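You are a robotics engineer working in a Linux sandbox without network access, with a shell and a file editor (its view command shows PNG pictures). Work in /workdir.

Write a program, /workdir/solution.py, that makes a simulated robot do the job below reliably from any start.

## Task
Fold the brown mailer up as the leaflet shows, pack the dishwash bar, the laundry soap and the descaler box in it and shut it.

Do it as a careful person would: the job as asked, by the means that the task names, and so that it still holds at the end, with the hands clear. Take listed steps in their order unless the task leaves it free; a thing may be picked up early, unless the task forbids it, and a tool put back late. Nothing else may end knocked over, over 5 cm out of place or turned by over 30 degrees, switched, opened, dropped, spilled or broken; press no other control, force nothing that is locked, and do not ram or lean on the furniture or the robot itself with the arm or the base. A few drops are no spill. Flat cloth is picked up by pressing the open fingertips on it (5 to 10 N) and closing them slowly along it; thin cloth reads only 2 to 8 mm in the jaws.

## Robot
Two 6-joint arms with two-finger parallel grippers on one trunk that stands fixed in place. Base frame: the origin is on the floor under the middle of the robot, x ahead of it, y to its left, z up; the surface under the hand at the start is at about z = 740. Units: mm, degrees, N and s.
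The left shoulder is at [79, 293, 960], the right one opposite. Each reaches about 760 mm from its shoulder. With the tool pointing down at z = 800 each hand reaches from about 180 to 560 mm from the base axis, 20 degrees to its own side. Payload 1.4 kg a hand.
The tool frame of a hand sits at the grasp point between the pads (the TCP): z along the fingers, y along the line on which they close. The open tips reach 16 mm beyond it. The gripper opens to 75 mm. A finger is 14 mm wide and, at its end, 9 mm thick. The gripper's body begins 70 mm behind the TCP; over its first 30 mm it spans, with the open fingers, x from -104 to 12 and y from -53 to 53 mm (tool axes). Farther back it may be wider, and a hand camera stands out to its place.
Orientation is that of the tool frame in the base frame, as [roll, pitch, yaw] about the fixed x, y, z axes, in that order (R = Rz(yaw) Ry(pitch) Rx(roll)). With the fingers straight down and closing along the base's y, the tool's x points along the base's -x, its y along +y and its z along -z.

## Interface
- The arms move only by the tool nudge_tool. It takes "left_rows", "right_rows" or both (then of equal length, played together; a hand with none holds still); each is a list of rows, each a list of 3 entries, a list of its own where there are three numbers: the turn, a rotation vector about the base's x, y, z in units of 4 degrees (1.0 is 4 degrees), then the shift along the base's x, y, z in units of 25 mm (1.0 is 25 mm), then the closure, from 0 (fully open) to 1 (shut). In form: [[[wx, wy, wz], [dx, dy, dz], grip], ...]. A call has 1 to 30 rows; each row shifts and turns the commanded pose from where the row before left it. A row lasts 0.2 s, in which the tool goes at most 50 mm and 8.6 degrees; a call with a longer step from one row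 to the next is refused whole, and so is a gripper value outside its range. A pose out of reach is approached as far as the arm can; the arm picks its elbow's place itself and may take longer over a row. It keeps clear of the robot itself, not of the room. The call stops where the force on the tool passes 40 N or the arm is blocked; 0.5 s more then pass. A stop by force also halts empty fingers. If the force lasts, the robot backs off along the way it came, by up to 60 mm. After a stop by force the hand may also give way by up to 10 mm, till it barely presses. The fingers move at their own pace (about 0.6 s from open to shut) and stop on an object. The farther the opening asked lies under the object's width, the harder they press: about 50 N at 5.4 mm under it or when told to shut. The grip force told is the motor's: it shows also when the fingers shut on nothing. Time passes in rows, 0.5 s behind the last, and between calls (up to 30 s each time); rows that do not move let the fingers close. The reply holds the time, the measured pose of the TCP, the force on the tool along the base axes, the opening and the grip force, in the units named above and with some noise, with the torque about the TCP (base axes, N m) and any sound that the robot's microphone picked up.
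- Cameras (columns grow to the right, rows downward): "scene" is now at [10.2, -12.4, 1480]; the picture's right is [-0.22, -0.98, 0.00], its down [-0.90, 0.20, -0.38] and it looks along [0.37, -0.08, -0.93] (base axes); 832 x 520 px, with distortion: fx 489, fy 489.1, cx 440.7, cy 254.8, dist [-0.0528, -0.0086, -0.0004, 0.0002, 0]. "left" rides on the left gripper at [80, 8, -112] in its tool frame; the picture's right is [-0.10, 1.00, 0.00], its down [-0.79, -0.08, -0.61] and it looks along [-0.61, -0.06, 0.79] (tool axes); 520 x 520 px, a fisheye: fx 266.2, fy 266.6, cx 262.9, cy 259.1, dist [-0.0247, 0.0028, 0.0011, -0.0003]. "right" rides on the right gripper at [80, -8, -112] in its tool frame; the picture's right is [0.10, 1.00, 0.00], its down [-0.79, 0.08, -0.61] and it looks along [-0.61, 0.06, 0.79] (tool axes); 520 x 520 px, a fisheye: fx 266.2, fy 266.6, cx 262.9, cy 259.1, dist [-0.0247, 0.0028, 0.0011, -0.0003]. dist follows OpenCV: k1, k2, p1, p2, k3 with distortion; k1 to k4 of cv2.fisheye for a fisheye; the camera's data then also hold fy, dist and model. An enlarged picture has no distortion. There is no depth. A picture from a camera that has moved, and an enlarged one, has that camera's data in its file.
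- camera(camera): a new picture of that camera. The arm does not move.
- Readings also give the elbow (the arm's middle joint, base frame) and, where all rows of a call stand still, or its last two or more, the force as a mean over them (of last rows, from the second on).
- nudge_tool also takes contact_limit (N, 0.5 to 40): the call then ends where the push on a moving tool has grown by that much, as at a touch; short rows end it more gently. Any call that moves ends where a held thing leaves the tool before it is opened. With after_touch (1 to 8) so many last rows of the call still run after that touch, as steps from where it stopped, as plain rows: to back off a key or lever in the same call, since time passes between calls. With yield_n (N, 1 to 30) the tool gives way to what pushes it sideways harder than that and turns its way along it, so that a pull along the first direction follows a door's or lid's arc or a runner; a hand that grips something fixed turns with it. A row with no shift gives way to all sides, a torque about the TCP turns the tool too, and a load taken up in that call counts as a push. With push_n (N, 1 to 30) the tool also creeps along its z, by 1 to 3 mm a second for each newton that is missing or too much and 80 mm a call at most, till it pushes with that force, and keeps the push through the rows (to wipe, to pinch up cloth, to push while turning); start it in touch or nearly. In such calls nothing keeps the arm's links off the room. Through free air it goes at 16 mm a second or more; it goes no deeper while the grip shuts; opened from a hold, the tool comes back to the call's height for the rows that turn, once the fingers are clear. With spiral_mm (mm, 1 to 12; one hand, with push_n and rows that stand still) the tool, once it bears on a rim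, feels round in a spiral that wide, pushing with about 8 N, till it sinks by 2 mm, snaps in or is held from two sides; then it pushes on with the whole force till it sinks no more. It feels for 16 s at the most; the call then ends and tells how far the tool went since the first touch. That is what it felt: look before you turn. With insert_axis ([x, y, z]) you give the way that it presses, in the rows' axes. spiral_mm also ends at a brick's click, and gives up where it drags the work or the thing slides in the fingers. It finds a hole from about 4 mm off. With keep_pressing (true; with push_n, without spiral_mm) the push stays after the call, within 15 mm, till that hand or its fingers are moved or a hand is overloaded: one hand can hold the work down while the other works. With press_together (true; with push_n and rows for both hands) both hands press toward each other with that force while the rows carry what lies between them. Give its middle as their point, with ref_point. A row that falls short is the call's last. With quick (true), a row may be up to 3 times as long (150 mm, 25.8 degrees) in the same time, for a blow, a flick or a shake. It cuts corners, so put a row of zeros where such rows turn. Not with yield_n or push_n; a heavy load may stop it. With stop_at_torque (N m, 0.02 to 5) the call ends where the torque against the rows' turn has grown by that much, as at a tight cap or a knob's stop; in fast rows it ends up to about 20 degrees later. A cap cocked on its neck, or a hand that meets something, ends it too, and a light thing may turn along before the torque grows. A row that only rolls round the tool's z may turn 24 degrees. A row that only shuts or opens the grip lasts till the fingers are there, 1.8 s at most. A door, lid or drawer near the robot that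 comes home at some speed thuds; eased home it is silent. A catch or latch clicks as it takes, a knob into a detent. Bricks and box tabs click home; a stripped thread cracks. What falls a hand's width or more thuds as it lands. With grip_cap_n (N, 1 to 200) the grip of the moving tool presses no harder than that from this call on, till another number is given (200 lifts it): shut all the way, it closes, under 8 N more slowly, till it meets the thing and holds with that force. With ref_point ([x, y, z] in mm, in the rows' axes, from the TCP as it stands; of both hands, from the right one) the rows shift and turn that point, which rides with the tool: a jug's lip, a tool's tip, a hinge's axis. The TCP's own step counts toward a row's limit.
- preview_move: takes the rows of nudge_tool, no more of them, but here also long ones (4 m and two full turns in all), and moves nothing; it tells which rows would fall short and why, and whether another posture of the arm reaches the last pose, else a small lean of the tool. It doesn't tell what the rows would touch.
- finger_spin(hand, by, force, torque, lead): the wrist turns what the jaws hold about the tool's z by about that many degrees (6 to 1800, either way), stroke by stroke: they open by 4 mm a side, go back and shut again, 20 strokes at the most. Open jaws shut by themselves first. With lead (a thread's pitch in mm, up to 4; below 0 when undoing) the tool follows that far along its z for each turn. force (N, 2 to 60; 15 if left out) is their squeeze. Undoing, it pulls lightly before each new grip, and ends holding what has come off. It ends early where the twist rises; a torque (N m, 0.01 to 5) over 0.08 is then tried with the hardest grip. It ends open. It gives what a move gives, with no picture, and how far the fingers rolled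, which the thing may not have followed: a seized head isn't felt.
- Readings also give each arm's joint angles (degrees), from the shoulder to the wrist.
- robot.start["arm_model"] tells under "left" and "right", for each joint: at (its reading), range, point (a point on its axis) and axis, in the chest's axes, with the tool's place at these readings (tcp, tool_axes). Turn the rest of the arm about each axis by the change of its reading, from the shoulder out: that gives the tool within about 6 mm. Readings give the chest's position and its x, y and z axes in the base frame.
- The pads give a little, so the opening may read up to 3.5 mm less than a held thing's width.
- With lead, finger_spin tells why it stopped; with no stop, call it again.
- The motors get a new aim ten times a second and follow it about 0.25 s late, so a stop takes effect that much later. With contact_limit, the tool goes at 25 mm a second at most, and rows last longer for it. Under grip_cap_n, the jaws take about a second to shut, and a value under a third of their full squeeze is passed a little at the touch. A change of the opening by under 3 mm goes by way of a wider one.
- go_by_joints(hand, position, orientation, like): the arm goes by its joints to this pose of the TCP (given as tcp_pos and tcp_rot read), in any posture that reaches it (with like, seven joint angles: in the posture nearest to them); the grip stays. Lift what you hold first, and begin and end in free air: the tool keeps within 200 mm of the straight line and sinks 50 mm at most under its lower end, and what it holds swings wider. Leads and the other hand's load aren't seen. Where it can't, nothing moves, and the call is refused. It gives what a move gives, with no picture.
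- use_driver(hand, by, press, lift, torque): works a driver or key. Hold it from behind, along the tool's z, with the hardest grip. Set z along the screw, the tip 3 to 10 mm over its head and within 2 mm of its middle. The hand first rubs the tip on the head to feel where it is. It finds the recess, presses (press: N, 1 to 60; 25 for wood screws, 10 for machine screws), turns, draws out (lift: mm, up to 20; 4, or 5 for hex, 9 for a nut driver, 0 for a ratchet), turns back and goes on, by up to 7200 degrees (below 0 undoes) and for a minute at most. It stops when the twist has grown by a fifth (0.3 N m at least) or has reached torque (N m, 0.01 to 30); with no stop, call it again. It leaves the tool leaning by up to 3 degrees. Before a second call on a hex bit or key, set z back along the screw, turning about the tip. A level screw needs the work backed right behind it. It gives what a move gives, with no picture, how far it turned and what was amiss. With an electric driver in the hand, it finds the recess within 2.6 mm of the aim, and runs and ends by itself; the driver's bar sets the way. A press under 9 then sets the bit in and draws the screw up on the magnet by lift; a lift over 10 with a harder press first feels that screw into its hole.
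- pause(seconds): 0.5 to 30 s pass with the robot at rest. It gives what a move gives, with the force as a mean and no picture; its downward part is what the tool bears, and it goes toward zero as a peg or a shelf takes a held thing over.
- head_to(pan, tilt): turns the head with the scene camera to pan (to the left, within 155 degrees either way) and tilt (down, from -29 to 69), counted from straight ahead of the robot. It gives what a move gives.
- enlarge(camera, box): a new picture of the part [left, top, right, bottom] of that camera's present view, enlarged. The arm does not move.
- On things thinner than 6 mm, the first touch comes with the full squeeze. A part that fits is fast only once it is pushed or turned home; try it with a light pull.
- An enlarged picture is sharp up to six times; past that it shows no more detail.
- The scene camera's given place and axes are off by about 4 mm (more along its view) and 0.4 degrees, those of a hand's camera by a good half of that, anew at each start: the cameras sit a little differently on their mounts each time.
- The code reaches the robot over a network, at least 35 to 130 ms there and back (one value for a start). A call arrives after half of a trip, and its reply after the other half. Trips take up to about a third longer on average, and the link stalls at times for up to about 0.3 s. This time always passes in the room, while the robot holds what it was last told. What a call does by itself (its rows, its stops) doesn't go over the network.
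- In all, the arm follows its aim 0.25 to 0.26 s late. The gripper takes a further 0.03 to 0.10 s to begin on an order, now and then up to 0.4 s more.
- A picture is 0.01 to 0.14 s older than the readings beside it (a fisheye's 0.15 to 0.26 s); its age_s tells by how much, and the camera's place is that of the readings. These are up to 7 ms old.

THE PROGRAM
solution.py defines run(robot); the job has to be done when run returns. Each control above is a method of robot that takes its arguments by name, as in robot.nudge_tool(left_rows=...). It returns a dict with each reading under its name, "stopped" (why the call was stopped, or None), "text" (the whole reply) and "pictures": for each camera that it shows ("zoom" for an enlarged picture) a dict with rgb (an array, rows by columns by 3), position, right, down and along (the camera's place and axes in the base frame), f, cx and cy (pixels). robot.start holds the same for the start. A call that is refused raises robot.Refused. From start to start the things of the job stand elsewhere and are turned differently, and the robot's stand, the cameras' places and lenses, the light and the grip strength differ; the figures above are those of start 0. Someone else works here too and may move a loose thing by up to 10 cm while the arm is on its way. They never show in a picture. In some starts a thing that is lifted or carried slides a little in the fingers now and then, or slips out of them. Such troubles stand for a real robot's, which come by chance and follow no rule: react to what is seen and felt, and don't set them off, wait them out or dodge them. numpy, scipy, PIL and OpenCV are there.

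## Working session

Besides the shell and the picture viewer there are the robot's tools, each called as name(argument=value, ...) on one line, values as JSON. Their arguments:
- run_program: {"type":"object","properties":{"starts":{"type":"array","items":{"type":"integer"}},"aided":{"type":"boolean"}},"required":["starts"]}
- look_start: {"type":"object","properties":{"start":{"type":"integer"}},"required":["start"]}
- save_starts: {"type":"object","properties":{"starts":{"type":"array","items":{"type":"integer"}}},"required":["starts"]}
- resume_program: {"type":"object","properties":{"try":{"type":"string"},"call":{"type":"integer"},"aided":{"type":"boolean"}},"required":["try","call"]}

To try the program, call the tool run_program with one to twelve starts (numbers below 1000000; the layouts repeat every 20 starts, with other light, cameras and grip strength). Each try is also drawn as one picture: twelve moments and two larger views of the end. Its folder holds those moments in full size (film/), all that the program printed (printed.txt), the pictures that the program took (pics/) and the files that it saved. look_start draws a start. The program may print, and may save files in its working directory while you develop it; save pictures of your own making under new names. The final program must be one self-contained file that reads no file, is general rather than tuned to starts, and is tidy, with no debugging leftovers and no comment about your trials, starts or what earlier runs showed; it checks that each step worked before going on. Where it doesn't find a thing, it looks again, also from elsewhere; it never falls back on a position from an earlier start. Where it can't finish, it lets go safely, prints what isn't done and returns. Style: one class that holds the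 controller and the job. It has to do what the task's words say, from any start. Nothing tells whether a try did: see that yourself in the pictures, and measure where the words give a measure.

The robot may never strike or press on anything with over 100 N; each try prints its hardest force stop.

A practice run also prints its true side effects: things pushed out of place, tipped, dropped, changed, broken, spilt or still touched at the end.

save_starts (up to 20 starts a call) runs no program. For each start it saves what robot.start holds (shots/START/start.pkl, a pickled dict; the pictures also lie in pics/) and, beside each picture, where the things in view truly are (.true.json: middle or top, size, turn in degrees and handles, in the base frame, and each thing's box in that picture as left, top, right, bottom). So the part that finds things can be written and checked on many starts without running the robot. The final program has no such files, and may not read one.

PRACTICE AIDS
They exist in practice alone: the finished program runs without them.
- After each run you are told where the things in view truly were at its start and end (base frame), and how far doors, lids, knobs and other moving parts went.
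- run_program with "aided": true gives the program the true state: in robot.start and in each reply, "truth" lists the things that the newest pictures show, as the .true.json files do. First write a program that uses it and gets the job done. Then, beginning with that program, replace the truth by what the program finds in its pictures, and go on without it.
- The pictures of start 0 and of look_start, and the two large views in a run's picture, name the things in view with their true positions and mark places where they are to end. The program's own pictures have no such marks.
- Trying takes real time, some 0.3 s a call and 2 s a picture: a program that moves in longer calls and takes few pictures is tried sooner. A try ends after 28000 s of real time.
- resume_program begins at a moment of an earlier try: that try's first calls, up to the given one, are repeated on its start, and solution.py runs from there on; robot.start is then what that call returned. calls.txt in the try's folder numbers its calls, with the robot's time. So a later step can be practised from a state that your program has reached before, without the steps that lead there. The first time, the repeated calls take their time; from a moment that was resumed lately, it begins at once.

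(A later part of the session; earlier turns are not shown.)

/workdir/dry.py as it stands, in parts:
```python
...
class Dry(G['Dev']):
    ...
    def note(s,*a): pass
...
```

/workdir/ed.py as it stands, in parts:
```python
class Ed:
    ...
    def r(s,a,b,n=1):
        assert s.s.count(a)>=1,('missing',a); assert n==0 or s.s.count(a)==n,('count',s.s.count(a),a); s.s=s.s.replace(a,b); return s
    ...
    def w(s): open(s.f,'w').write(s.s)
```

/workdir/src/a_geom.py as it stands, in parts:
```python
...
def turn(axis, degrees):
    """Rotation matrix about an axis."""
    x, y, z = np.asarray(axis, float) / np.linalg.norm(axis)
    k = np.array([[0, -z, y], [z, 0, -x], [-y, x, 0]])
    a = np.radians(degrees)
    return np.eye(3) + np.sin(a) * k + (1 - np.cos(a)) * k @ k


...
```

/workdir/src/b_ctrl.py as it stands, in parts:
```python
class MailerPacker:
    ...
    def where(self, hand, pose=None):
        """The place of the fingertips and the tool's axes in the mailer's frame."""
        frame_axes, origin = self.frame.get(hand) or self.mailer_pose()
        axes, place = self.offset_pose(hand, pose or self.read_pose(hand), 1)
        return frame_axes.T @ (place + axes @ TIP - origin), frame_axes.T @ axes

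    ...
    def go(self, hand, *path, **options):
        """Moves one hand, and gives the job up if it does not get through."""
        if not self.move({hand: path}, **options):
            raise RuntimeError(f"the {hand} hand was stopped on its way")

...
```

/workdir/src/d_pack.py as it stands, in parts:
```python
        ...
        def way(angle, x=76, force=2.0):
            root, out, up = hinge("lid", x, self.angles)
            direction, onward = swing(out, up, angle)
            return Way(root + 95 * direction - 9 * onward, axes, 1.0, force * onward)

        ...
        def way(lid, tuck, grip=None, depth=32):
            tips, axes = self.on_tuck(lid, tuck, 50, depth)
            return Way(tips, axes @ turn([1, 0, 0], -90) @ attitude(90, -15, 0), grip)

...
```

```bash
cd /workdir && cat src/c_job.py
```

```text
    # Getting ready

    def park(self, *hands):
        """Takes hands up and out to their own sides, clear of the scene camera's view."""
        poses = {}
        for hand in hands:
            if self.aim[hand][1][2] < 900:
                self.rise(hand, 150)
            rest = (np.diag([-1.0, 1, -1]), np.array([270.0, -SIDE[hand] * 480, 1000]))
            first, last = (self.inverse(hand, pose)[0] for pose in (self.aim[hand], rest))
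            poses[hand] = []
            for share in (0.2, 0.45, 0.7, 1):
                axes, place = self.forward(hand, first + share * (last - first))[0]
                place[2] = max(place[2], min(self.aim[hand][1][2] + 150 * share, 960))
                poses[hand].append((Rotation.from_matrix(axes).as_matrix(), place, self.grip[hand]))
        self.send(poses)

    def find_mailer(self):
        self.park(*HANDS)
        for pan, tilt in ((-8, 60), (-25, 56), (12, 56)):
            self.reading = self.robot.head_to(pan=pan, tilt=tilt)
            self.state[self.SLOT["mailer"]] = [330, -140, -90]
            view = self.survey(span=240, twist=60)
            if view:
                return view
        raise RuntimeError("the flat mailer is not found")

    def calibrate(self, hand):
        """Looks at the flat blank from several postures, which gives the arm's joint offsets."""
        s = SIDE[hand]
        square = turn(UP, -90 - self.state[20])
        measured = False
        for tips, spin, lean in (((50 * s, 110, 120), 0, 10), ((120 * s, 150, 80), 45 * s, 15), ((90 * s, 90, 90), -35 * s, 0)):
            tips = square @ tips
            self.go(hand, (tips, self.leaning(hand, [tips], square @ attitude(spin, lean)), 0.0))
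            view = self.view_of(hand)
            if not measured and self.find_fingertips(hand, view):
                measured = True
                view = self.view_of(hand)
            if self.absorb(hand, view, 0.3) is None:
                self.look(hand)

    def stand_aside(self, hand, y=100, far=190, height=150):
        place = np.array([far * SIDE[hand], y, 150])
        self.travel(hand, place, self.leaning(hand, [place], attitude()), height=height)

    # Holding and sliding

    def hold_down(self, hand, place, axes, force=16.0, height=110, against=(0, 0)):
        """Pins the card to the table with the shut fingertips, leaning against a push that is to come."""
        spot = np.array([*place, 3.0])
        axes = self.leaning(hand, [spot, spot + height * UP], axes)
        self.travel(hand, spot + 14 * UP, axes, 1.0, height)
        spot[2] = self.touch_down(hand, spot, axes)
        if spot[2] > 14:
            raise RuntimeError("something is in the way of the hand that is to hold the mailer")
        self.go(hand, Way(spot, axes, force=0.9 * force * (0.27 * np.array([*against, 0]) - UP)), step=12)
        self.press(hand, force)

    def slide_blank(self, target):
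        """Slides the flat blank under both hands' fingertips to a place (x, y, yaw) in the base frame."""
        for _ in range(3):
            x, y, yaw = np.array(target) - self.state[self.SLOT["mailer"]]
            if np.hypot(x, y) < 15 and abs(yaw) < 6:
                return
            self.frame = {}
            shift = self.mailer_pose()[0].T @ [x, y, 0]
            square = turn(UP, -90 - self.state[20])
            spots = {hand: np.array([SIDE[hand] * 135, 98, 3.0]) for hand in HANDS}
            ways = {hand: [turn(UP, yaw * f) @ spots[hand] + shift * f for f in np.linspace(0, 1, 5)] for hand in HANDS}
            axes = {hand: self.leaning(hand, ways[hand] + [ways[hand][k] + 70 * UP for k in (0, -1)], square @ attitude()) for hand in HANDS}
            self.move({hand: [(spots[hand] + 70 * UP, axes[hand], 1.0), (spots[hand] + 12 * UP, axes[hand])] for hand in HANDS})
            extra = {hand: (self.touch_down(hand, spots[hand], axes[hand]) - 3) * UP for hand in HANDS}
            for part in (slice(0, 4), slice(4, 5), slice(4, 5)):
                self.move({hand: [Way(p + extra[hand], axes[hand], force=-6 * UP) for p in ways[hand][part]] for hand in HANDS}, step=12)
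                for hand in HANDS:
                    extra[hand] += np.clip(ways[hand][part][-1] - self.where(hand)[0], -12, 12) * [0.7, 0.7, 0]
            ends = {hand: self.where(hand)[0] for hand in HANDS}
            self.move({hand: [(ends[hand] + z * UP, axes[hand]) for z in (0, 10, 70)] for hand in HANDS}, step=25)
            across = ends["right"] - ends["left"]
            yaw = np.degrees(np.arctan2(across[1], across[0]))
            middle = (ends["right"] + ends["left"]) / 2 - turn(UP, yaw) @ [0, 98, 0]
            self.state[self.SLOT["mailer"]] += [*(self.mailer_pose()[0] @ middle)[:2], yaw]
            self.look("right", slack=15)

    def clear_of_tray(self, x, yaw, room=0.0):
        """The place at this x and yaw, as near the middle as may be, that leaves the blank room on its left."""
        rim = (np.vstack([polygon for polygon, _, _ in RIMS.values()]) - [room, 0, 0]) @ turn(UP, yaw).T
        for y in range(-80, -300, -5):
            if all(np.hypot(*(rim + [x, y, 0] - place)[:, :2].T).min() > 82 for place, _ in self.products.values()):
                break
        return x, y, yaw

    # Folding

    def lift_edge(self, hand, name, at, length, axes, force):
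        """Lifts a flap's free edge to some 30 degrees with the outer pad of the open gripper.

        A lying flap is bent up by friction alone, a little at a time: what stays of each bend
        lets the pad get a deeper hold. The force is what the crease takes at the edge.
        """
        root, out, up = hinge(name, at, self.angles)
        edge = root + length * out
        level = self.leaning(hand, [edge - 30 * out + 70 * UP, edge - 65 * out + 30 * UP], axes, np.cross(UP, out))
        bends, misses, caught = 0, 0, False
        while misses < 7:
            if not caught:
                tool = turn(np.cross(UP, out), (1.5, 0, 3)[misses % 3]) @ level
                squeeze = -out * (1.6 * force + 7 + 0.5 * misses)
                self.travel(hand, pad_way(edge + 7 * out + 50 * UP, tool, -out, 75).tips, tool, 0.0, 80)
                self.look(hand, loose={name: 5})
                edge = root + length * out - 1.5 * UP
                beside = pad_way(edge + 7 * out, tool, -out, 75).tips
                self.go(hand, (beside + 8 * UP, tool))
                edge[2] += self.touch_down(hand, beside, tool) - beside[2]
            path = [pad_way(edge + 7 * out + UP, tool, -out, 75)] if caught else []
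            self.go(hand, *path, *(pad_way(edge, tool, -out, 75, squeeze - press * UP) for press in (4, 4, 3)), step=10); self.note('lift sq',hand)
            angles = np.array([0.2, 0.6, 1]) * (21 if bends == 0 else 27)
            points = [edge + length * (swing(out, up, angle)[0] - out) for angle in angles]
            path = [pad_way(point, tool, -out, 75, squeeze) for point in points]
            self.go(hand, *path, step=25); self.note('lift',hand)
            caught = self.lag(hand) @ out > 0.4 * (self.aimed(hand) - path[-1].tips) @ -out
            bends, misses = bends + caught, misses + (not caught)
            if bends > 2:
                return tool
            away = [*(edge + 7 * out)[:2], points[-1][2]] if caught else points[-1] + 30 * UP
            self.go(hand, pad_way(away, tool, -out, 75), step=20)
        raise RuntimeError(f"the {name} could not be lifted")

    def press_over(self, hand, name, at, length, tool, force, first, last, hold):
        """Pushes a raised flap on with the outer pad, which at first reaches hold mm below its edge."""
        root, out, up = hinge(name, at, self.angles)
        end = root - length * out
        leant = self.leaning(hand, [end, end + 70 * UP], turn(np.cross(UP, out), 20) @ tool)

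        def way(angle):
            direction, onward = swing(out, up, angle)
            point = root + direction * length - np.interp(angle, [first, 75], [hold, 11]) * (UP if angle < 90 else direction)
            point[2] += np.interp(angle, [100, 178], [0, 3])
            share = np.interp(angle, [45, 80], [0, 1])
            axes = turn_by(turn_vector(leant @ tool.T) * np.interp(angle, [45, 120], [0, 1])) @ tool
            opening = np.interp(angle, [35, 75, 135, 165], [75, 42, 34, 22])
            return pad_way(point, axes, -out, opening, force * (share * onward - (1 - share) * 2 * out))

        self.go(hand, *map(way, np.linspace(first, last, 2 + (last - first) // 13)), step=12); self.note(name, *HANDS)

    def let_flap_go(self, hand, name, at):
        root, out, _ = hinge(name, at, self.angles)
        tips, axes = self.where(hand)
        clear = root + 30 * out + 85 * UP
        self.go(hand, (tips + 5 * out + 20 * UP, axes), (clear, self.leaning(hand, [clear], axes)), step=25)
        self.rise(hand, 85)

    def crease_wing(self, hand):
        """Presses a wing over flat, from where it springs back to about square."""
        s, name = SIDE[hand], f"{hand} wing"
        self.stand_aside(hand)
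        self.hold_down(OTHER[hand], (-52 * s, 180), attitude(0, 10, 90 - 90 * s), against=(s, 0))
        self.press_over(hand, name, 205, 53, self.lift_edge(hand, name, 205, 53, attitude(), 3), 3, 58, 170, 8)
        self.press(hand, 6)
        self.let_flap_go(hand, name, 205)
        self.angles[name] = 90.0

    def take_wing(self):
        """Grasps the right wing next to the lid; gives the tips' place and the tool's axes."""
        lid_axes, lid_origin = panel_frames(self.angles)["lid"]
        grasp = lid_origin + lid_axes @ [98, 158, 9]
        axes = self.leaning("right", [grasp, grasp + 70 * UP], attitude(0, 15 - grasp[2] / 6, 270), np.array([0, 1, 0]))
        self.travel("right", grasp + 70 * UP, axes, 0.2, grasp[2] + 70)
        self.look("right")
        lid_axes, lid_origin = panel_frames(self.angles)["lid"]
        grasp = lid_origin + lid_axes @ [98, 158, 9]
        self.go("right", (grasp, axes))
        self.go("right", (grasp, axes, 1.0))
        if self.reading["right_gripper_width"] < 0.8:
            raise RuntimeError("the wing is not in the jaws")
        return self.where("right")[0], axes

    def leave_wing(self, slack):
        self.go("right", (*self.where("right"), 0.6))
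        self.rise("right", 170)
        self.look("right", slack=slack, loose={"back": 8, "lid": 10, "left back ear": 8, "right back ear": 8})

    def raise_back_wall(self):
        """Draws the lid forward by its right wing, so that the back wall folds up under it."""
        self.stand_aside("right")
        self.hold_down("left", (25, 15), attitude(-180, 30, 0), force=20, height=90, against=(0, 1))
        tips, axes = self.take_wing()
        root, out, up = hinge("back", 98, {})
        lever = tips - root - 63 * out

        def way(angle, y=0.0, z=0.0):
            rotation = turn([1, 0, 0], np.interp(angle, [0, 30, 110, 150], [0, 12, 15, 34]))
            return Way(root + 63 * swing(out, up, angle)[0] + rotation @ lever, rotation @ axes, None, np.array([0, y, z]))

        def crease():
            tips, held = self.where("right")
            return tips - held @ axes.T @ lever - root

        angle, share, tries = 0, 1.0, 0
        while angle < 108:
            aim = min(angle + 17, 122)
            pull = [np.interp(aim, [0, 30, 60, 100, 125], part) for part in ([0, -4, -8, -10, -6], [6, 6, 4, 0, -8])]
            self.go("right", way(aim, *share * np.array(pull)), step=15)
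            before, angle = angle, np.degrees(np.arctan2(crease()[2], crease()[1]))
            share = min(share + 0.15, 1.6) if angle < before + 8 else max(share - 0.1, 1.0)
            tries += 1
            if tries > 14:
                raise RuntimeError("the back wall does not fold")
        self.go("right", way(angle, -3, -13), step=15); self.note('z','right')
        self.go("left", ([-10, -10, 60], attitude(-180, 30, 0)), ([-100, -20, 150], attitude(-150, 30, 0))); self.note('z','right')
        self.go("right", way(124, -4, -12), way(133, -3, -11), step=15); self.note('z','right')
        self.press("right", 21, 6, np.array([0, -0.3, -1]))
        _, y, z = crease()
        angle = 180 - np.degrees(np.arcsin(np.clip(z / 63, 0.3, 1)))
        root[1] += y - 63 * heading(angle)[0]
        self.go("right", *map(way, np.linspace(angle, 86, 6), (-2, -2, -2, -1, 0, 0), (-6, -3, -1, 0, 0, 0)), step=15); self.note('rest %d'%angle,'right')
        self.angles.update({"back": 78.0, "lid": -78.0, "left back ear": -12.0, "right back ear": -12.0})
        self.leave_wing(8)

    def drag_to_work_place(self):
        """Drags the blank by its wing to where the hands have room at its front and sides."""
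        target = self.clear_of_tray(*WORK_PLACE, 5)
        for _ in range(3):
            x, y, yaw = target - self.state[self.SLOT["mailer"]]
            if abs(x) < 10 and abs(y) < 15 and abs(yaw) < 6:
                return
            tips, axes = self.take_wing()
            shift = self.mailer_pose()[0].T @ [x, y, 0]
            ends = [(turn(UP, yaw * f) @ tips + shift * f - 3 * UP, turn(UP, yaw * f) @ axes) for f in (0.33, 0.67, 1)]
            self.go("right", *ends, step=25)
            self.go("right", (2 * ends[-1][0] - self.where("right")[0] + 3 * UP, ends[-1][1]))
            self.state[self.SLOT["mailer"]], self.frame = target, {}; self.note('carry','right')
            self.leave_wing(12)

    def start_front_wall(self):
        """Pins the front wall and lifts the floor off the table, which leaves the wall at a slant."""
        self.stand_aside("left", -70, 250)
        tips, axes = self.take_wing()
        pin = np.array([-60, -90])
        self.travel("left", [*pin, 80], self.leaning("left", [[*pin, 3], [*pin, 80]], attitude(-90, 10, 0)), 1.0, 80)
        self.look("left")
        self.hold_down("left", pin, attitude(-90, 10, 0), force=18, height=80)
        front, back = hinge("front", 98, {})[0], hinge("back", 98, {})[0]
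        wall = hinge("lid", 98, self.angles)[0] - back

        def way(angle, pull=3):
            floor, link, tool = (turn([1, 0, 0], share * angle) for share in (1, 0.85, 0.45))
            return Way(front + floor @ (back - front) + link @ wall + tool @ (tips - back - wall), tool @ axes,
                       None, pull * link @ wall / 63)

        self.go("right", *map(way, np.linspace(11, 66, 6)), step=20); self.note('floor', *HANDS)
        self.reading = self.robot.pause(seconds=5)
        self.go("right", way(52, 1), way(40, 1), step=20); self.note('floor', *HANDS)
        place, held = self.where("left")
        self.go("left", (place + [0, -5, 60], held), (place + [-90, -5, 80], held), step=25)
        self.go("right", way(20, 0), way(0, 0), step=20)
        self.angles["front"] = 35.0
        self.leave_wing(8); self.note('floor', 'right')

    def raise_front_wall(self):
        """Presses the slanting front wall over, nearly in line with the pin."""
        self.hold_down("right", (32, 18), attitude(42, 20, 178), force=17, height=140, against=(0, -1))
        root, out, up = hinge("front", -65, self.angles)
        tool = attitude(-90, 30, 0)

        def beside():
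            return pad_way(root + 62.3 * swing(out, up, self.angles["front"])[0] + 10 * out - 18 * UP, tool, -out, 75).tips

        self.travel("left", beside() + 60 * UP, tool, 0.0, 75)
        self.look("left", loose={"front": 8})
        self.go("left", (beside(), tool))
        self.press_over("left", "front", -65, 62.3, tool, 4.5, int(self.angles["front"]), 138, 18)
        self.press("left", 12, 1.6, np.array([0, 0.3, -1]))
        low = self.where("left")[0][2] - 2.5
        for _ in range(8):
            self.go("left", (self.aimed("left") + [0, 0.6, -2], self.where("left", self.aim["left"])[1])); self.note('fp', 'left')
            if self.where("left")[0][2] < low or self.reading["left_contact_force"][2] > 22:
                break
        self.reading = self.robot.pause(seconds=5)
        self.let_flap_go("left", "front", -65)
        self.angles.update({"front": 87.0, "left front ear": -18.0, "right front ear": -18.0})

    def fold_ears(self, hand):
        s = SIDE[hand]
        self.stand_aside(hand, 0, 230)
        self.hold_down(OTHER[hand], (-55 * s, -32), attitude(0, 20, 90 - 80 * s), force=18, height=140)
        self.fold_ear(hand, "front")
        self.fold_ear(hand, "back")

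    def fold_ear(self, hand, end):
        """Pushes an ear of a standing wall far round, from where it springs back to about square."""
        name, s = f"{hand} {end} ear", SIDE[hand]
        sense = 1 if end == "back" else -1
        spins = [-18 * s, -32 * s, -62 * s] if end == "back" else [-55 * s, 0, 20 * s]

        lean = np.eye(3)

        def way(angle, gap, force=0, height=None):
            root, out, up = hinge(name, 95 * sense, self.angles)
            direction, onward = swing(out, up, angle)
            axes = lean @ attitude(np.interp(angle, [0, 90, 152], spins), 7 + 7 * sense, 90 + 35 * s)
            tips = root + 42 * direction - (gap + max(0, -20 * axes[:, 2] @ onward)) * onward
            return Way(np.array([*tips[:2], height or tips[2]]), axes, 1.0, force * onward)

        first, gap = min(self.angles.get(name, 0), 40) - 5, 24 if end == "back" else 38
        lean = self.lean_for(hand, [way(first, gap + 5, 0, 100), way(first, gap + 5), way(90, 9), way(165, 9)])
        self.travel(hand, *way(first, gap, 0, 100)[:3], 100)
        self.look(hand, loose={end: 8, name: 8})
        self.go(hand, way(first, gap), way(first, 15, 1.5), step=25)
        self.follow(hand, [way(angle, 9, 1.5) for angle in np.linspace(first, 155, 13)[1:]], 2); self.note(name, hand)
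        self.reading = self.robot.pause(seconds=8)
        self.go(hand, way(135, 9), way(105, 9), step=25)
        self.rise(hand, 100)
        self.angles[name] = 90.0; self.note(name,hand)

    def grasp(self, hand, tips, axes, what):
        """Lowers the open fingers over card and shuts them; gives the place of their tips."""
        self.go(hand, (tips, axes))
        self.go(hand, (tips, axes, 1.0)); self.note('grasp', hand)
        if self.reading[f"{hand}_gripper_width"] < 0.8:
            raise RuntimeError(f"the {what} is not in the jaws")
        return self.where(hand)[0]

    def wedge_way(self, hand, angle, force=1.0, radius=None):
        """The shut fingers under a side flap that stands at this angle."""
        root, out, up = hinge(f"{hand} outer", -25, {})
        direction, onward = swing(out, up, angle)
        tips = root + (radius or np.interp(angle, [5, 45], [122, 112])) * direction - 4 * onward
        return Way(tips, attitude(-20 * SIDE[hand], np.interp(angle, [20, 60], [35, 25]), 90 + 90 * SIDE[hand]), 1.0, force * onward)

    def leave_flap(self, hand):
        self.go(hand, *(self.wedge_way(hand, angle, 0) for angle in (60, 40, 25)), self.wedge_way(hand, 20, 0, 160), step=25)
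        self.rise(hand, 130)
        self.angles.update({f"{hand} outer": 40.0, f"{hand} top": 5.0, f"{hand} inner": 2.0})

    def stand_first_side(self):
        """Tips the mailer by its front wall, to get a finger under the right flap, and bends that up."""
        self.travel("right", *self.wedge_way("right", 25, 0, 170)[:3])
        front, back = hinge("front", -60, {})[0], hinge("back", -60, {})[0]
        tips, axes = self.hold_front_wall(-60)
        slant = self.angles["front"]
        tilt, upright = turn([1, 0, 0], -15), turn([1, 0, 0], slant - 93)
        self.go("left", (back + tilt @ (tips - back), tilt @ axes), step=20); self.note('tilt', 'left')
        self.go("right", self.wedge_way("right", 4, 0, 152), self.wedge_way("right", 5), step=25); self.note('under', 'right')
        self.go_both({"left": [(tips, axes), Way(tips, axes, None, -5 * UP)],
                      "right": [self.wedge_way("right", angle) for angle in (11, 22)]}, step=20); self.note('set', *HANDS)
        self.go("right", *(self.wedge_way("right", angle) for angle in (35, 50, 65, 80, 88)), step=25); self.note('up', *HANDS)
        self.go("left", Way(front + upright @ (tips - front), upright @ axes, None, -8 * UP), step=15); self.note('upright', *HANDS)
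        self.reading = self.robot.pause(seconds=4)
        self.go("left", (tips + 0.6 * (front + upright @ (tips - front) - tips), turn([1, 0, 0], slant - 87) @ axes))
        self.leave_flap("right")
        self.let_go("left"); self.note('rel', 'right')
        self.angles["front"] = 85.0

    def take_box(self):
        """Grasps the finished right wall; gives the tips' place and the tool's axes."""
        place, axes = np.array([105, -20, 32.0]), attitude(0, 10)
        self.travel("right", place + 60 * UP, axes, 0.5, 90)
        self.look("right")
        return self.grasp("right", place, axes, "right wall"), axes

    def carry_box(self, tips, axes, target, tilt=0.0):
        """Drags the box by its right wall to a place, its left side raised by tilt; gives the hold's new place."""
        x, y, yaw = np.array(target) - self.state[self.SLOT["mailer"]]
        shift, foot, raised = self.mailer_pose()[0].T @ [x, y, 0], np.array([110, 0, 0]), turn([0, 1, 0], tilt)
        ways = [(turn(UP, yaw * f) @ (foot + raised @ (tips - foot)) + shift * f, turn(UP, yaw * f) @ raised @ axes)
                for f in (0, 0.33, 0.67, 1)]
        self.go("right", *ways, step=25)
        missed = (self.where("right")[0] - ways[-1][0]) * [1, 1, 0]
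        self.state[self.SLOT["mailer"]] = np.array(target) + self.mailer_pose()[0] @ missed
        self.frame = {}
        return foot + raised.T @ (self.where("right")[0] - foot)

    def stand_second_side(self):
        """Takes the box to the packing place with the left flap in the air, and bends that up."""
        self.stand_aside("left", 0, 300)
        tips, axes = self.take_box()
        tips = self.carry_box(tips, axes, PACKING_PLACE, 9); self.note('carried', 'right')
        self.travel("left", *self.wedge_way("left", 14, 0, 160)[:3])
        self.go("left", self.wedge_way("left", 18), step=25); self.note('under', 'left')
        self.go_both({"right": [(tips, axes), Way(tips, axes, None, -8 * UP)],
                      "left": [self.wedge_way("left", angle) for angle in (24, 30)]}, step=20); self.note('set', *HANDS)
        self.go("left", *(self.wedge_way("left", angle) for angle in (45, 60, 75, 88)), step=25); self.note('up', *HANDS)
        self.reading = self.robot.pause(seconds=3)
        self.leave_flap("left")

    def hold_wall(self, hand, end):
        """Grasps an ear of a wall and sets it on the floor, which holds that wall upright."""
        name, sense = f"{hand} {end} ear", 1 if end == "back" else -1

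        def place(angle):
            root, out, up = hinge(name, 102 * sense, {**self.angles, end: angle})
            return root + 40 * swing(out, up, self.angles[name])[0]

        axes = attitude(0, 10)
        ways = [(place(75), axes), (place(75) + 60 * UP, axes), (place(92) - 6 * UP, turn([sense, 0, 0], 20) @ axes)]
        axes = self.lean_for(hand, ways, np.array([0, 1, 0])) @ axes
        self.travel(hand, place(75) + 60 * UP, axes, 0.4, 100)
        self.look(hand, loose={end: 8, name: 8})
        slant = self.angles[end]
        tips = self.grasp(hand, place(slant), axes, name) - place(slant)
        self.go(hand, *(Way(tips + place(min(angle, 92)), turn([sense, 0, 0], angle - slant) @ axes, None, -force * UP)
                        for angle, force in (((slant + 92) / 2, 4), (96, 10), (96, 15))), step=15); self.note('held', hand)
        self.angles[end] = 92.0

    def let_go(self, hand, grip=0.5, height=100):
        self.go(hand, self.where(hand))
        self.go(hand, (*self.where(hand), grip))
        self.rise(hand, height)

    def roll_side(self, hand):
        """Rolls the inner wall over the ears, and pinches its foot over the slots."""
        root, out, up = hinge(f"{hand} outer", -22, self.angles)
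        top = root + 63 * up - 4 * out

        def way(point, lean, opening, force=None):
            ahead = np.interp((point - root) @ out, [20, 100], [12, 0])
            return pad_way(point, turn(np.cross(UP, out), lean) @ attitude(0, ahead), out, opening, force)

        self.travel(hand, *way(root + 130 * out + 130 * up, 15, 75)[:3], 130)
        self.look(hand, slack=8, loose={f"{hand} outer": 8})
        self.go(hand, way(root + 126 * out + 50 * up, 15, 75))
        path = [way(root + 116 * swing(out, up, a)[0] + 7 * out, 15, 75, -2 * out) for a in range(30, 91, 15)]
        for a in range(105, 166, 15):
            direction, onward = swing(out, up, a)
            point = top + 48 * direction - 5 * onward
            path.append(way(point, 15, float(np.clip((root - point) @ out + 16, 12, 75)), 3 * onward))
        self.go(hand, *path, step=20); self.note('b165', hand)
        self.go(hand, way(root - 42 * out + 68 * up, 20, 58, -3 * UP), step=12); self.note('w', hand)
        for inward, height, lean, force in ((38, 66, 20, 3), (28, 62, 20, 5), (24, 55, 15, 6), (21, 46, 8, 6), (22, 30, 0, 3), (26, 14, 0, 0)):
            self.go(hand, way(root - inward * out + height * up, lean, inward + 2, -force * UP - 5 * out), step=10); self.note('w%d' % height, hand)
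        self.go(hand, way(root - 8 * out + 14 * up, 0, 10, -2 * out)._replace(grip=1.0)); self.note('pinch', hand)
        if not 6 < self.reading[f"{hand}_gripper_width"] < 12:
            raise RuntimeError(f"the {hand} wall does not close")
        self.angles.update({f"{hand} outer": 90.0, f"{hand} top": 80.0, f"{hand} inner": 100.0})

    def lock_side(self, hand):
        """Wrings the top of the pinched wall inward: that drags the inner wall down until its tabs click."""
        inward, clicks = np.array([0, -SIDE[hand], 0]), self.clicks
        tips, axes = self.where(hand)[0] * [1, 1, 0] + 53 * UP, attitude(0, 12)
        corner = tips + [4.5 * SIDE[hand], 0, 13]

        def way(lean, grip, force=None):
            return Way(corner + turn(inward, lean) @ (tips - corner), turn(inward, lean) @ axes, grip, force)

        self.go(hand, (*self.where(hand), 0.84), way(0, 0.84), step=25); self.note('up', hand)
        for first in (0, -10, -10, 0, -10):
            self.go(hand, way(first, None))
            self.go(hand, way(first, 1.0)); self.note('shut', hand)
            self.go(hand, *(way(lean, 1.0, -8 * UP) for lean in range(first + 6, 27, 6)), step=9); self.note('wrung', hand)
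            self.go(hand, self.where(hand), (*self.where(hand), 0.72), way(8, 0.75))
            if self.clicks > clicks:
                return
        raise RuntimeError(f"the tabs of the {hand} wall do not click")
```

```bash
cd /workdir && cat src/d_pack.py; cat dev/x1.py; cat src/dev.py; cat build.py; cat dry.py; cat ed.py; cat lg.py; cat tmp/m.py
```

```text
    # Packing

    def local(self, place):
        """A point of the base frame in the mailer's frame."""
        axes, origin = self.mailer_pose()
        return axes.T @ (place - origin)

    def seek_product(self, name):
        """Looks for a product with the scene camera, from several sides if need be."""
        self.park(*HANDS)
        for pan, tilt in ((-8, 60), (25, 56), (-35, 56), (5, 66)):
            self.reading = self.robot.head_to(pan=pan, tilt=tilt)
            found = find_product(self.view_of("scene"), name, (450, 50), 420)
            if found:
                self.products[name] = found
                break
        self.reading = self.robot.head_to(pan=-8, tilt=60)
        if not found:
            raise RuntimeError(f"the {name} is not found")

    def product_hold(self, name):
        """The tips' place for taking a product, the tool's axes, and the lean that its reach calls for."""
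        place, angle = self.products[name]
        tips = self.local(place) * [1, 1, 0] + 7.5 * UP
        holds = []
        for spin in angle - self.state[20] + np.array([-90, 90]):
            for lean in (18, 28, 38):
                axes = attitude(spin, lean, spin + 90)
                try:
                    extra = self.lean_for("left", [(tips, axes), (tips + 60 * UP, axes)], heading(spin))
                except RuntimeError:
                    continue
                toward_shelf = place[1] > 230 and (self.mailer_pose()[0] @ axes[:, 0])[1] > 0.5
                holds.append((np.linalg.norm(turn_vector(extra)) + lean / 4 + 6 * toward_shelf, extra @ axes, lean))
        if not holds:
            raise RuntimeError(f"the {name} is out of reach")
        return (tips, *min(holds, key=lambda hold: hold[0])[1:])

    def take_product(self, name):
        """Picks a product up across its width; gives the tool's lean along it."""
        self.frame = {}
        for _ in range(4):
            tips, axes, lean = self.product_hold(name)
            self.travel("left", tips + 60 * UP, axes, 0.1, 130 if np.linalg.norm(self.where("left")[0] - tips) > 130 else 60)
            before = self.products[name][0]
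            found = find_product(self.view_of("left"), name, before, 150); self.note('seen %s' % (found,), 'left')
            if found is None:
                self.seek_product(name)
                continue
            self.products[name] = found
            if np.linalg.norm(found[0] - before) > 20:
                continue
            tips, axes, lean = self.product_hold(name)
            self.go("left", (tips + 25 * UP, axes), (tips + 14 * UP, axes), step=25)
            self.go("left", (tips + 4 * UP, axes), step=12)
            tips[2] = self.touch_down("left", tips - 4 * UP, axes, 8) + 2.5
            self.go("left", (tips, axes))
            self.go("left", (tips, axes, 1.0), grip_cap_n=30); self.note('took', 'left')
            self.go("left", (tips + 40 * UP, axes), step=20)
            if abs(self.reading["left_gripper_width"] - PRODUCTS[name][1]) < 6:
                return lean
            self.go("left", (tips + 5 * UP, axes), (tips + 5 * UP, axes, 0.1), (tips + 60 * UP, axes))
        raise RuntimeError(f"the {name} could not be taken")

    def pack(self, name):
        """Lays a product in the box, the hand leaning away from the nearer side wall."""
        _, width, _, x = PRODUCTS[name]
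        axes = turn([0, 1, 0], -x / 6) @ attitude(0, self.take_product(name))
        spot = np.array([x, -3, 6 + abs(x) / 16])
        self.travel("left", spot + 95 * UP, axes, None, 110)
        self.look("left", slack=8); self.note('over', 'left')
        if abs(self.reading["left_gripper_width"] - width) > 6:
            raise RuntimeError(f"the {name} has slipped out of the jaws")
        aside = np.array([-12 * (abs(x) < 20), 0, 0])
        self.follow("left", [Way(spot + aside + 62 * UP, axes)], near=2.5)
        spot[:2] = self.aimed("left")[:2]
        self.go("left", (spot + 10 * UP, axes), step=18)
        spot[2] = self.touch_down("left", spot + 4 * UP, axes, 18) + 1.5
        self.go("left", (spot, axes), (spot - 1.2 * aside, axes), step=12); self.note('down', 'left')
        self.go("left", (*self.where("left"), 1 - (width + 5) / 75), grip_cap_n=200)
        self.rise("left", 110)
        axes, origin = self.mailer_pose()
        found = find_product(self.view_of("left"), name, axes @ spot + origin, 70); print(name, found and (self.local(found[0]), found[1] - self.state[20]))

    # Shutting

    def hold_front_wall(self, x):
        """Grasps the front wall with the left hand; gives the tips' place and the tool's axes."""
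        def place(angle):
            return hinge("front", x, {})[0] + 44 * swing(np.array([0, -1, 0]), UP, angle)[0]

        axes = self.leaning("left", [place(80), place(80) + 60 * UP], attitude(-90, 20, 0))
        self.travel("left", place(80) + 55 * UP, axes, 0.4)
        self.look("left", loose={"front": 6})
        axes = turn([1, 0, 0], 90 - self.angles["front"]) @ axes
        return self.grasp("left", place(self.angles["front"]), axes, "front wall"), axes

    def raise_lid(self):
        """Swings the lid up and forward with a finger under its right edge."""
        self.go("left", Way(*self.hold_front_wall(-30), None, -8 * UP))
        axes = attitude(0, 50, 180)

        def way(angle, x=76, force=2.0):
            root, out, up = hinge("lid", x, self.angles)
            direction, onward = swing(out, up, angle)
            return Way(root + 95 * direction - 9 * onward, axes, 1.0, force * onward)

        first = self.angles["lid"] - 20
        self.travel("right", way(first, 150).tips + 60 * UP, axes, 1.0, 150)
        self.look("right", loose={"lid": 8})
        self.go("right", way(first, 150, 0), way(first, 76, 0), step=25); self.note('under', 'right')
        self.go("right", *map(way, np.linspace(first, 14, 8)[1:]), step=25); self.note('lid', 'right')
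        self.reading = self.robot.pause(seconds=5)
        self.go("right", *(way(a, 76, 0) for a in (-10, -30)), way(-30, 150, 0), step=25); self.note('rest', 'right')
        self.let_go("left")
        self.angles["lid"] = -3.0

    def on_tuck(self, lid, tuck, x, depth, outside=0.0):
        """A point that far from the tuck's crease and outside it, and the tuck's axes, at these angles."""
        axes, origin = panel_frames({**self.angles, "lid": lid, "tuck": tuck})["tuck"]
        return origin + axes @ [x, 258.5 + depth, -outside], axes

    def bend_tuck(self):
        """Grasps the upright tuck and tilts it well past square."""
        def way(lid, tuck, grip=None, depth=32):
            tips, axes = self.on_tuck(lid, tuck, 50, depth)
            return Way(tips, axes @ turn([1, 0, 0], -90) @ attitude(90, -15, 0), grip)

        self.stand_aside("left", -70, 280)
        self.travel("right", *way(self.angles["lid"], 8, 0.3, 75)[:3], 265)
        self.look("right", loose={"lid": 6, "tuck": 6})
        self.grasp("right", *way(self.angles["lid"], 5)[:2], "tuck")
        for lid, tuck in ((-5, 25), (-12, 50), (-20, 75), (-28, 100), (-32, 120)):
            self.go("right", way(lid, tuck), step=20); self.note('bend', 'right')
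        self.reading = self.robot.pause(seconds=4)
        self.go("right", way(-20, 100), way(0, 75), way(12, 66), step=20); self.note('bent', 'right')
        self.go("right", way(12, 66, 0.6), way(8, 64, 0.6, 85)); self.note('left', 'right')
        tips, axes = self.where("right")
        self.go("right", (tips + [60, 0, 25], turn([1, 0, 0], -30) @ axes))
        self.angles.update({"lid": 0.0, "tuck": 66.0})

    def tuck_in(self):
        """Steers the tuck, and with it the lid, behind the front wall with a fingertip."""
        tool = attitude(-90, 22, 90)

        def way(lid, tuck, outside=3.0, force=0.0):
            tips, axes = self.on_tuck(lid, tuck, 0, 36, outside)
            return Way(tips, tool, 1.0, force * axes[:, 2])

        lid, tuck = self.angles["lid"], self.angles["tuck"]
        tool = self.lean_for("left", [way(lid, tuck, 30), way(66, 106)], np.array([1, 0, 0])) @ tool
        self.travel("left", *way(lid, tuck, 30)[:3], 240)
        self.look("left", loose={"lid": 6, "tuck": 6})
        lid, tuck = self.angles["lid"], self.angles["tuck"]
        self.go("left", way(lid, tuck, 12), way(lid, tuck), step=15); self.note('on', 'left')
        for share in (0.2, 0.4, 0.6, 0.8, 1):
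            self.follow("left", [way(lid + share * (45 - lid), tuck + share**0.5 * (88 - tuck), 3, 3)], near=4, step=15); self.note('arc', 'left')
        self.mark('arc')
        stop, axes = np.array([0, 82, 0.0]), attitude(90, 10, 270)
        self.travel("right", stop + 80 * UP, axes, 1.0, 150)
        self.go("right", (stop + 12 * UP, axes))
        stop[2] = self.touch_down("right", stop, axes)
        self.go("right", Way(stop, axes, None, np.array([0, -4, -12])), step=12); self.note('stop', 'right')
        for lid, tuck in ((50, 98), (55, 106), (62, 108), (67, 107), (71, 105)):
            self.follow("left", [way(lid, tuck, 3, 5.5)], near=2.5, step=10); self.note('in %d' % lid, *HANDS)
        self.mark('in')
        self.go("left", way(71, 100, 6), way(60, 85, 25)); self.note('off', 'left')
        self.rise("right", 150)
        self.angles.update({"lid": 71.0, "tuck": 98.0})
STEPS=['slid','wings','z','start','front','ears','stood','right','second','left','packed','lid','tuck','tucked']
LOUD=('tuck','tucked')
def main(d):
    if d.key: d.quiet=('look',); d.inspect()
    todo=STEPS[STEPS.index(d.key.split(':')[1])+1:] if d.key else STEPS
    for step in todo:
        d.quiet=('look','lift','touch','right','left','carry')+(('press',) if step in('wings','ears','stood','start') else ())
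        d.hush=step not in LOUD
        if step=='slid':
            view=d.find_mailer()
            d.products={n:find_product(view,n,(450,180),330) for n in PRODUCTS}
            d.calibrate('right'); d.park('right'); d.calibrate('left')
            d.slide_blank(d.clear_of_tray(float(np.clip(d.state[18]-80,310,355)),-58))
        if step=='wings': d.crease_wing('right'); d.crease_wing('left')
        if step=='z': d.raise_back_wall()
        if step=='start': d.drag_to_work_place(); d.start_front_wall()
        if step=='front': d.raise_front_wall()
        if step=='ears': d.fold_ears('left'); d.inspect(); d.fold_ears('right'); d.inspect()
        if step=='stood': d.stand_first_side()
        if step=='right': d.hold_wall('left','back'); d.roll_side('right'); d.lock_side('right'); d.rise('right',100); d.let_go('left'); d.angles['back']=87.
        if step=='second': d.stand_second_side()
        if step=='left': d.roll_side('left'); d.let_go('right'); d.stand_aside('right',0,230); d.lock_side('left'); d.rise('left',100)
        if step=='packed':
            for n in PRODUCTS: d.pack(n)
        if step=='lid': d.raise_lid()
        if step=='tuck': d.bend_tuck()
        if step=='tucked': d.tuck_in()
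        if step in('tuck','tucked','lid','wings','z','start','front','stood','right','left'): d.inspect()
        d.mark(step)
    def note(self,*a): pass
import pickle, base64, zlib
np.set_printoptions(precision=1,suppress=True,linewidth=220)
I=lambda v: ','.join(str(int(round(x))) for x in v)
class Spy:
    def __init__(s,robot,n0=0): s.r=robot; s.n=n0; s.start=robot.start; s.Refused=robot.Refused; s.truth={}; s.log=[]; s.eat(robot.start)
    def eat(s,r):
        for t in r.get('truth',[]): s.truth[t['name']]=dict(t,n=s.n)
    def __getattr__(s,k):
        def f(**kw):
            r=getattr(s.r,k)(**kw); s.n+=1; s.eat(r); s.log.append((s.n,k,{a:b for a,b in r.items() if a not in('pictures','arm_model')}))
            if r.get('stopped'): print('   STOP',s.n,re.sub(r'stopped in |the force on the tool passed its limit |\(the readings.*|; the commanded.*','',r['stopped'])[:160])
            for l in r['text'].split('\n'):
                if 'out of reach' in l: print('   SHORT',s.n,l[:230])
                if 'sound' in l.lower() or 'click' in l or 'thud' in l: print('   SOUND',s.n,l[:200])
            return r
        return f
def draw(view,pose,angles,fit=None,k=1.5):
    im=cv2.resize(np.asarray(view['rgb']),None,fx=k,fy=k,interpolation=cv2.INTER_CUBIC); F=panel_frames(angles)
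    for n,(V,_,_) in RIMS.items():
        r,o=F[n]; u=(project(view,(V@r.T+o)@pose[0].T+pose[1])+.5)*k-.5
        cv2.polylines(im,[np.round(np.clip(u,-4000,4000)*8).astype(np.int32)],True,(0,255,255),1,cv2.LINE_AA,3)
    if fit:
        for p,g,l in zip(fit['pixels'],fit['good'],fit['lit']):
            if l: cv2.circle(im,tuple(np.round((p+.5)*k-.5).astype(int).tolist()),1,(0,0,255) if g else (255,0,0),-1)
    return im
KEEP=('state','covariance','angles','aim','grip','frame','mount','tip_shift')
class Dev(MailerPacker):
    def __init__(s,robot,saved=None):
        if saved is None: super().__init__(Spy(robot)); return
        D=pickle.loads(zlib.decompress(base64.b64decode(saved))); s.robot=Spy(robot,D.pop('n')); s.reading=D.pop('reading'); s.robot.start=dict(robot.start,arm_model=D.pop('arm_model')); s.__dict__.update(D)
    def mark(s,name):
        D={k:v for k,v in s.__dict__.items() if k not in('robot','reading')}; D.update(n=s.robot.n,arm_model=s.robot.start['arm_model'],reading={k:v for k,v in s.reading.items() if k not in('pictures','truth','text')})
        open(f'mark_{name}.txt','w').write(f'{s.robot.n} '+base64.b64encode(zlib.compress(pickle.dumps(D))).decode()); print('MARK',name,s.robot.n,'t',s.reading['t'],s.tr(not s.hush))
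    last={}; clicks=0
    def tr(s,full=False):
        T=s.robot.truth; M=T.get('brown mailer',{}); now={''.join(w[0] for w in n.split()[2:]):round(t['now']) for n,t in T.items() if 'now' in t}
        now['M']=(*map(round,M.get('centre',[0,0])[:2]),round(M.get('yaw',0)),M.get('tilt'))
        A=' '.join(f'{k}={v}'.replace(', ',',') for k,v in now.items() if (v if full else v!=s.last.get(k,0))); s.last=now
        return A
    quiet=()
    def note(s,tag,*hands):
        if tag.split()[0] in s.quiet or s.hush:
            open('notes.txt','a').write(' '.join(map(str,s.line(tag,hands)))+'\n'); return
        print(*s.line(tag,hands))
    hush=False
    def line(s,tag,hands):
        return (s.robot.n,tag,*[f"{h[0]}:{I(s.where(h)[0])} lag{I(s.lag(h))} F{I(s.mailer_pose()[0].T@s.reading[h+'_contact_force'])} w{s.reading[h+'_gripper_width']}" for h in hands],s.tr())
    cheat=False
    def true_angles(s):
        N={'front':'front wall','back':'back wall','lid':'lid','tuck':'tuck'}
        for h in HANDS: N.update({f'{h} back ear':f'{h} back ear',f'{h} front ear':f'{h} front ear',f'{h} wing':f'{h} lid wing',f'{h} outer':f'{h} outer wall',f'{h} top':f'{h} wall top',f'{h} inner':f'{h} inner wall'})
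        return {k:s.a(v) for k,v in N.items() if s.a(v) is not None}
    def absorb(s,camera,view,slack,loose=None,others=()):
        if s.cheat: s.angles.update(s.true_angles()); loose={n:1. for n in s.angles}
        p=s.mailer_pose(); A=dict(s.angles); f=super().absorb(camera,view,slack,loose,others)
        pickle.dump(({k:v for k,v in view.items() if k not in('light','brown','red','busy','black')},p,A,f,s.true_angles(),s.robot.truth.get('brown mailer')),open(f'v{s.robot.n:03d}.pkl','wb'))
        if f is None: print('  look',s.robot.n,camera,'FAILED'); cv2.imwrite(f'f{s.robot.n:03d}.jpg',draw(view,p,A)[...,::-1]); return f
        cv2.imwrite(f'f{s.robot.n:03d}.jpg',draw(view,f['pose'],f['angles'],f)[...,::-1])
        if 'look' not in s.quiet or f['share']<.66: print('  look',s.robot.n,camera,f['found'],'%.2f'%f['share'],'M',I(s.state[18:]),' '.join(''.join(w[0] for w in n.split())+'=%.0f'%a for n,a in s.angles.items() if a))
        return f
    def touch_down(s,hand,place,axes,depth=15.):
        z=super().touch_down(hand,place,axes,depth)
        if 'touch' not in s.quiet: print('  touch',hand,np.array(place,float),'%.1f'%(z-place[2]),'lean %.0f'%np.degrees(np.arccos(-axes[2,2])),'Fz',s.reading[hand+'_contact_force'][2])
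        return z
    def find_fingertips(s,hand,view):
        r=super().find_fingertips(hand,view)
        if not r: print('  tips',hand,r)
        return r
    def shot(s,P=(0,0,40),half=200):
        v=s.view_of('scene'); R,t=s.mailer_pose(); c=R@np.array(P,float)+t
        s.enlarged('scene',v,[c+[0,half,0],c-[0,half,0]],0)
    def send(s,poses,step=45.,restarts=4,moving=None,**o):
        r=super().send(poses,step,restarts,moving,**o); W={}
        for h in HANDS:
            R,t=s.frame.get(h) or s.mailer_pose(); a,p=s.offset_pose(h,s.aim[h],1); W[h]=(s.where(h)[0],R.T@(p+a@TIP-t))
        s.robot.log[-1][2]['where']=W; return r
    def inspect(s,*o):
        super().inspect(*o); T=s.true_angles(); bad={n:(round(a),round(T[n])) for n,a in s.angles.items() if abs(a-T.get(n,a))>4 and not(a>70 and n[-3:] in('top','ner','ear') and abs(a-T[n])<15)}
        if bad: print('  inspect',s.robot.n,'seen/true',bad)
    def a(s,n): return s.robot.truth.get('brown mailer '+n,{}).get('now')
    def done(s): pickle.dump(s.robot.log,open('log.pkl','wb'))
import sys,glob,os
# build.py experiment [run:mark ...]
s=''.join(open(f).read() for f in sorted(glob.glob('src/[a-x]_*.py')))+open('src/dev.py').read()
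saved={}
for a in sys.argv[2:]:
    r,m=a.split(':'); run=sorted(glob.glob(f'runs/{r}*'))[0]; n,b=open(f'{run}/mark_{m}.txt').read().split(); saved[a]=b; print('resume',os.path.basename(run),n)
s+=f'\nSAVED={saved!r}\n'+open(f'dev/{sys.argv[1]}.py').read()+'''
def run(robot):
    key=None
    if SAVED:
        def off(k):
            r=pickle.loads(zlib.decompress(base64.b64decode(SAVED[k])))['reading']
            return abs(r['t']-robot.start['t'])+sum(np.abs(np.array(r[h+'_tcp_pos'])-robot.start[h+'_tcp_pos']).sum() for h in HANDS)
        key=min(SAVED,key=off)
    d=Dev(robot,SAVED.get(key)); d.key=key
    try: main(d)
    except RuntimeError as e: print('GAVE UP',e); d.note('end',*HANDS)
    finally: d.done()
'''
open('solution.py','w').write(s); compile(s,'s','exec')
# dry run of solution.py (dev build) with an ideal arm and no sight
import coll,sys,os,pickle,zlib,base64,runpy,numpy as np,traceback
from scipy.spatial.transform import Rotation as Rot
G=runpy.run_path('/workdir/solution.py'); G=G['run'].__globals__
os.makedirs('/tmp/dry',exist_ok=True); os.chdir('/tmp/dry')
S=pickle.load(open('/workdir/shots/14/start.pkl','rb'))
LIMIT=int(sys.argv[1]) if len(sys.argv)>1 else 32
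class Fake:
    Refused=Exception
    def __init__(s): s.start=S
    def nudge_tool(s,**kw):
        d=s.d; r=dict(d.reading); r.update(stopped=None,text=''); d.clicks+=1; n=0
        n=len(kw.get('left_rows') or kw['right_rows']); pose={h:d.read_pose(h) for h in('left','right')}; worst=(999,); bad={}
        for k in range(n):
            for h in pose:
                rows=kw.get(h+'_rows')
                if not rows: continue
                R,p=pose[h]; w,t,g=rows[k]
                assert np.linalg.norm(w)*4<8.6 and np.linalg.norm(t)*25<50 and -1e-9<=g<=1+1e-9,(w,t,g)
                R=Rot.from_rotvec(np.array(w)*4,degrees=True).as_matrix()@R; p=p+25*np.array(t); pose[h]=R,p
                if k%2==1 or k==n-1:
                    q,m=d.inverse(h,(R,p))
                    if m>1: bad[h]=('row',k,p.round(),q.round(),round(m,1))
                    r[h+'_joint angles']=list(np.insert(q,2,0)); d.reading=dict(r)
                r[h+'_tcp_pos']=p; r[h+'_tcp_rot']=Rot.from_matrix(R).as_euler('xyz',degrees=True); r[h+'_gripper_width']=max(75*(1-g),Dry.w); r[h+'_contact_force']=np.zeros(3)
            if k%2==1 or k==n-1: worst=min(worst,coll.clearance(S['arm_model'],*[np.array(r[h+'_joint angles'])[coll.J] for h in pose],*[r[h+'_gripper_width'] for h in pose])+(k,))
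        for h in pose:
            R,p=pose[h]; c=min(np.hypot(max(q[0][0]-171,0),max(q[0][2]-828,0))-q[1] for q in coll.hand_spheres(R,p+16*R[:,2],r[h+'_gripper_width'],h))
            if c<18 and kw.get(h+'_rows'): bad[h+' plate']=round(c)
        where=[f.name for f in traceback.extract_stack() if f.name not in('<module>','main','go','move','send','f','nudge_tool')]
        if bad: print('   DRY reach',bad,where)
        if worst[0]<LIMIT-8: print('   DRY near',worst,where)
        r['t']=round(r['t']+.2*n+.6,1); return r
    def pause(s,seconds): return s.d.reading
    def head_to(s,**k): return s.d.reading
G['find_product']=lambda v,n,c,s:Dry.me.products[n]
class Dry(G['Dev']):
    def view_of(s,*a): Dry.me=s
    def take_product(s,n): Dry.w=G['PRODUCTS'][n][1]; return super().take_product(n)
    def hold_front_wall(s,*a): Dry.w=8.; return super().hold_front_wall(*a)
    w=8.
    def look(s,*a,**k): return {'share':1}
    def move(s,paths,step=45.,**o):
        A=s.__dict__.setdefault('cmd',{h:(s.inverse(h,s.aim[h])[0],s.grip[h]) for h in s.aim}); worst=(999,)
        for k,st in enumerate(zip(*paths.values())):
            for h,w in zip(paths,st):
                w=G['Way'](*w); f=None if w.force is None else s.mailer_pose()[0]@w.force
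                A[h]=(s.inverse(h,s.offset_pose(h,s.to_base(h,w.tips,w.axes),-1,f))[0],A[h][1] if w.grip is None else w.grip)
            worst=min(worst,coll.clearance(S['arm_model'],A['left'][0],A['right'][0],75*(1-A['left'][1]),75*(1-A['right'][1]))+(k,))
        if worst[0]<LIMIT: print('   DRY aims near',worst,[f.name for f in traceback.extract_stack() if f.name not in('<module>','main','go','move')])
        return super().move({h:[G['Way'](*w)._replace(force=None) for w in p] for h,p in paths.items()},step,**o)
    def send(s,poses,*a,**k):
        if traceback.extract_stack()[-2].name!='move': s.__dict__.pop('cmd',None)
        return super().send(poses,*a,**k)
    def press(s,h,f,seconds=1,*a,**k): assert seconds<=6 and 1<=f<=30,(f,seconds)
    def inspect(s,*o):
        s.park('left','right')
    def shot(s,*a,**k): pass
    def a(s,n): return 80.
    def note(s,*a): pass
    def mark(s,n): print('  mark',n,s.reading['t'])
    def lag(s,h): return s.where(h)[0]
    def touch_down(s,h,p,a,depth=9): s.go(h,(p,a)); return p[2]
for key,b in G['SAVED'].items():
    f=Fake(); d=Dry(f,b); f.d=d; d.key=key; d.aim={h:d.read_pose(h) for h in d.aim}; print('dry',key)
    try: G['main'](d)
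    except RuntimeError as e: print('GAVE UP',e,[f.name for f in traceback.extract_tb(e.__traceback__)[1:]])
class Ed:
    def __init__(s,f): s.f=f; s.s=open(f).read()
    def r(s,a,b,n=1):
        assert s.s.count(a)>=1,('missing',a); assert n==0 or s.s.count(a)==n,('count',s.s.count(a),a); s.s=s.s.replace(a,b); return s
    def cut(s,a,b,new):
        i=s.s.index(a); j=s.s.index(b,i) if b else len(s.s); s.s=s.s[:i]+new+s.s[j:]; return s
    def w(s): open(s.f,'w').write(s.s)
import pickle,sys,glob,numpy as np
from scipy.spatial.transform import Rotation as Rot
np.set_printoptions(precision=1,suppress=True,linewidth=220)
run=sorted(glob.glob('runs/*'))[-1] if sys.argv[1]=='last' else sorted(glob.glob(f'runs/{sys.argv[1]}*'))[0]
L=pickle.load(open(run+'/log.pkl','rb')); h=sys.argv[2]; a,b=int(sys.argv[3]),int(sys.argv[4])
M=None
for i,tag,r in L:
    for t in r.get('truth',[]):
        if t['name']=='brown mailer': M=t
    if not a<=i<=b or h+'_tcp_pos' not in r: continue
    MR=Rot.from_euler('z',M['yaw'],degrees=True).as_matrix(); MO=np.r_[M['centre'][:2],740]
    R=Rot.from_euler('xyz',r[h+'_tcp_rot'],degrees=True).as_matrix(); p=np.array(r[h+'_tcp_pos'])
    A={''.join(w[0] for w in t['name'].split()[2:]):t['now'] for t in r.get('truth',[]) if abs(t.get('now',0))>.25}
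    W=r.get('where',{}).get(h)
    print(i,r['t'],*(('aim',W[1],'tip',W[0]) if W else ('read',MR.T@(p+16*R[:,2]-MO))),'F',MR.T@r[h+'_contact_force'],'w',r[h+'_gripper_width'],M['centre'][:2],M['yaw'],A,(r['stopped'] or '')[:30])
import sys,glob
from PIL import Image
run=sorted(glob.glob(f'runs/{sys.argv[1]}*'))[0]; w=int(sys.argv[2]); ims=[Image.open(f'{run}/f{int(n):03d}.jpg') for n in sys.argv[3:]]
ims=[i.resize((w,int(w*i.height/i.width)),Image.LANCZOS) for i in ims]; c=min(3,len(ims)); H=max(i.height for i in ims)
W=Image.new('RGB',(w*c,H*((len(ims)+c-1)//c)))
for k,i in enumerate(ims): W.paste(i,(k%c*w,k//c*H))
W.save('tmp/m.png')
```

```bash
cd /workdir && cat > tmp/e.py <<'E'
from ed import Ed
Ed('src/d_pack.py').r('''way(8, 64, 0.6, 85)); self.note('left', 'right')
        tips, axes = self.where("right")
        self.go("right", (tips + [60, 0, 25], turn([1, 0, 0], -30) @ axes))
''','''way(8, 64, 0.6, 85), way(0, 30, 0.6, 90)); self.note('left', 'right')
''').w()
E
PYTHONPATH=. python3 tmp/e.py && python3 build.py x1 107_start14:lid && python3 dry.py 30
```

```text
resume 107_start14 384
dry 107_start14:lid
   DRY reach {'right': ('row', 2, array([ 383., -161.,  924.]), array([ 51.,  39., 156., -88., 149., -94.]), np.float64(94.3))} ['bend_tuck']
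  mark tuck 632.9
  mark arc 642.9
  mark in 653.7
  mark tucked 661.3
```

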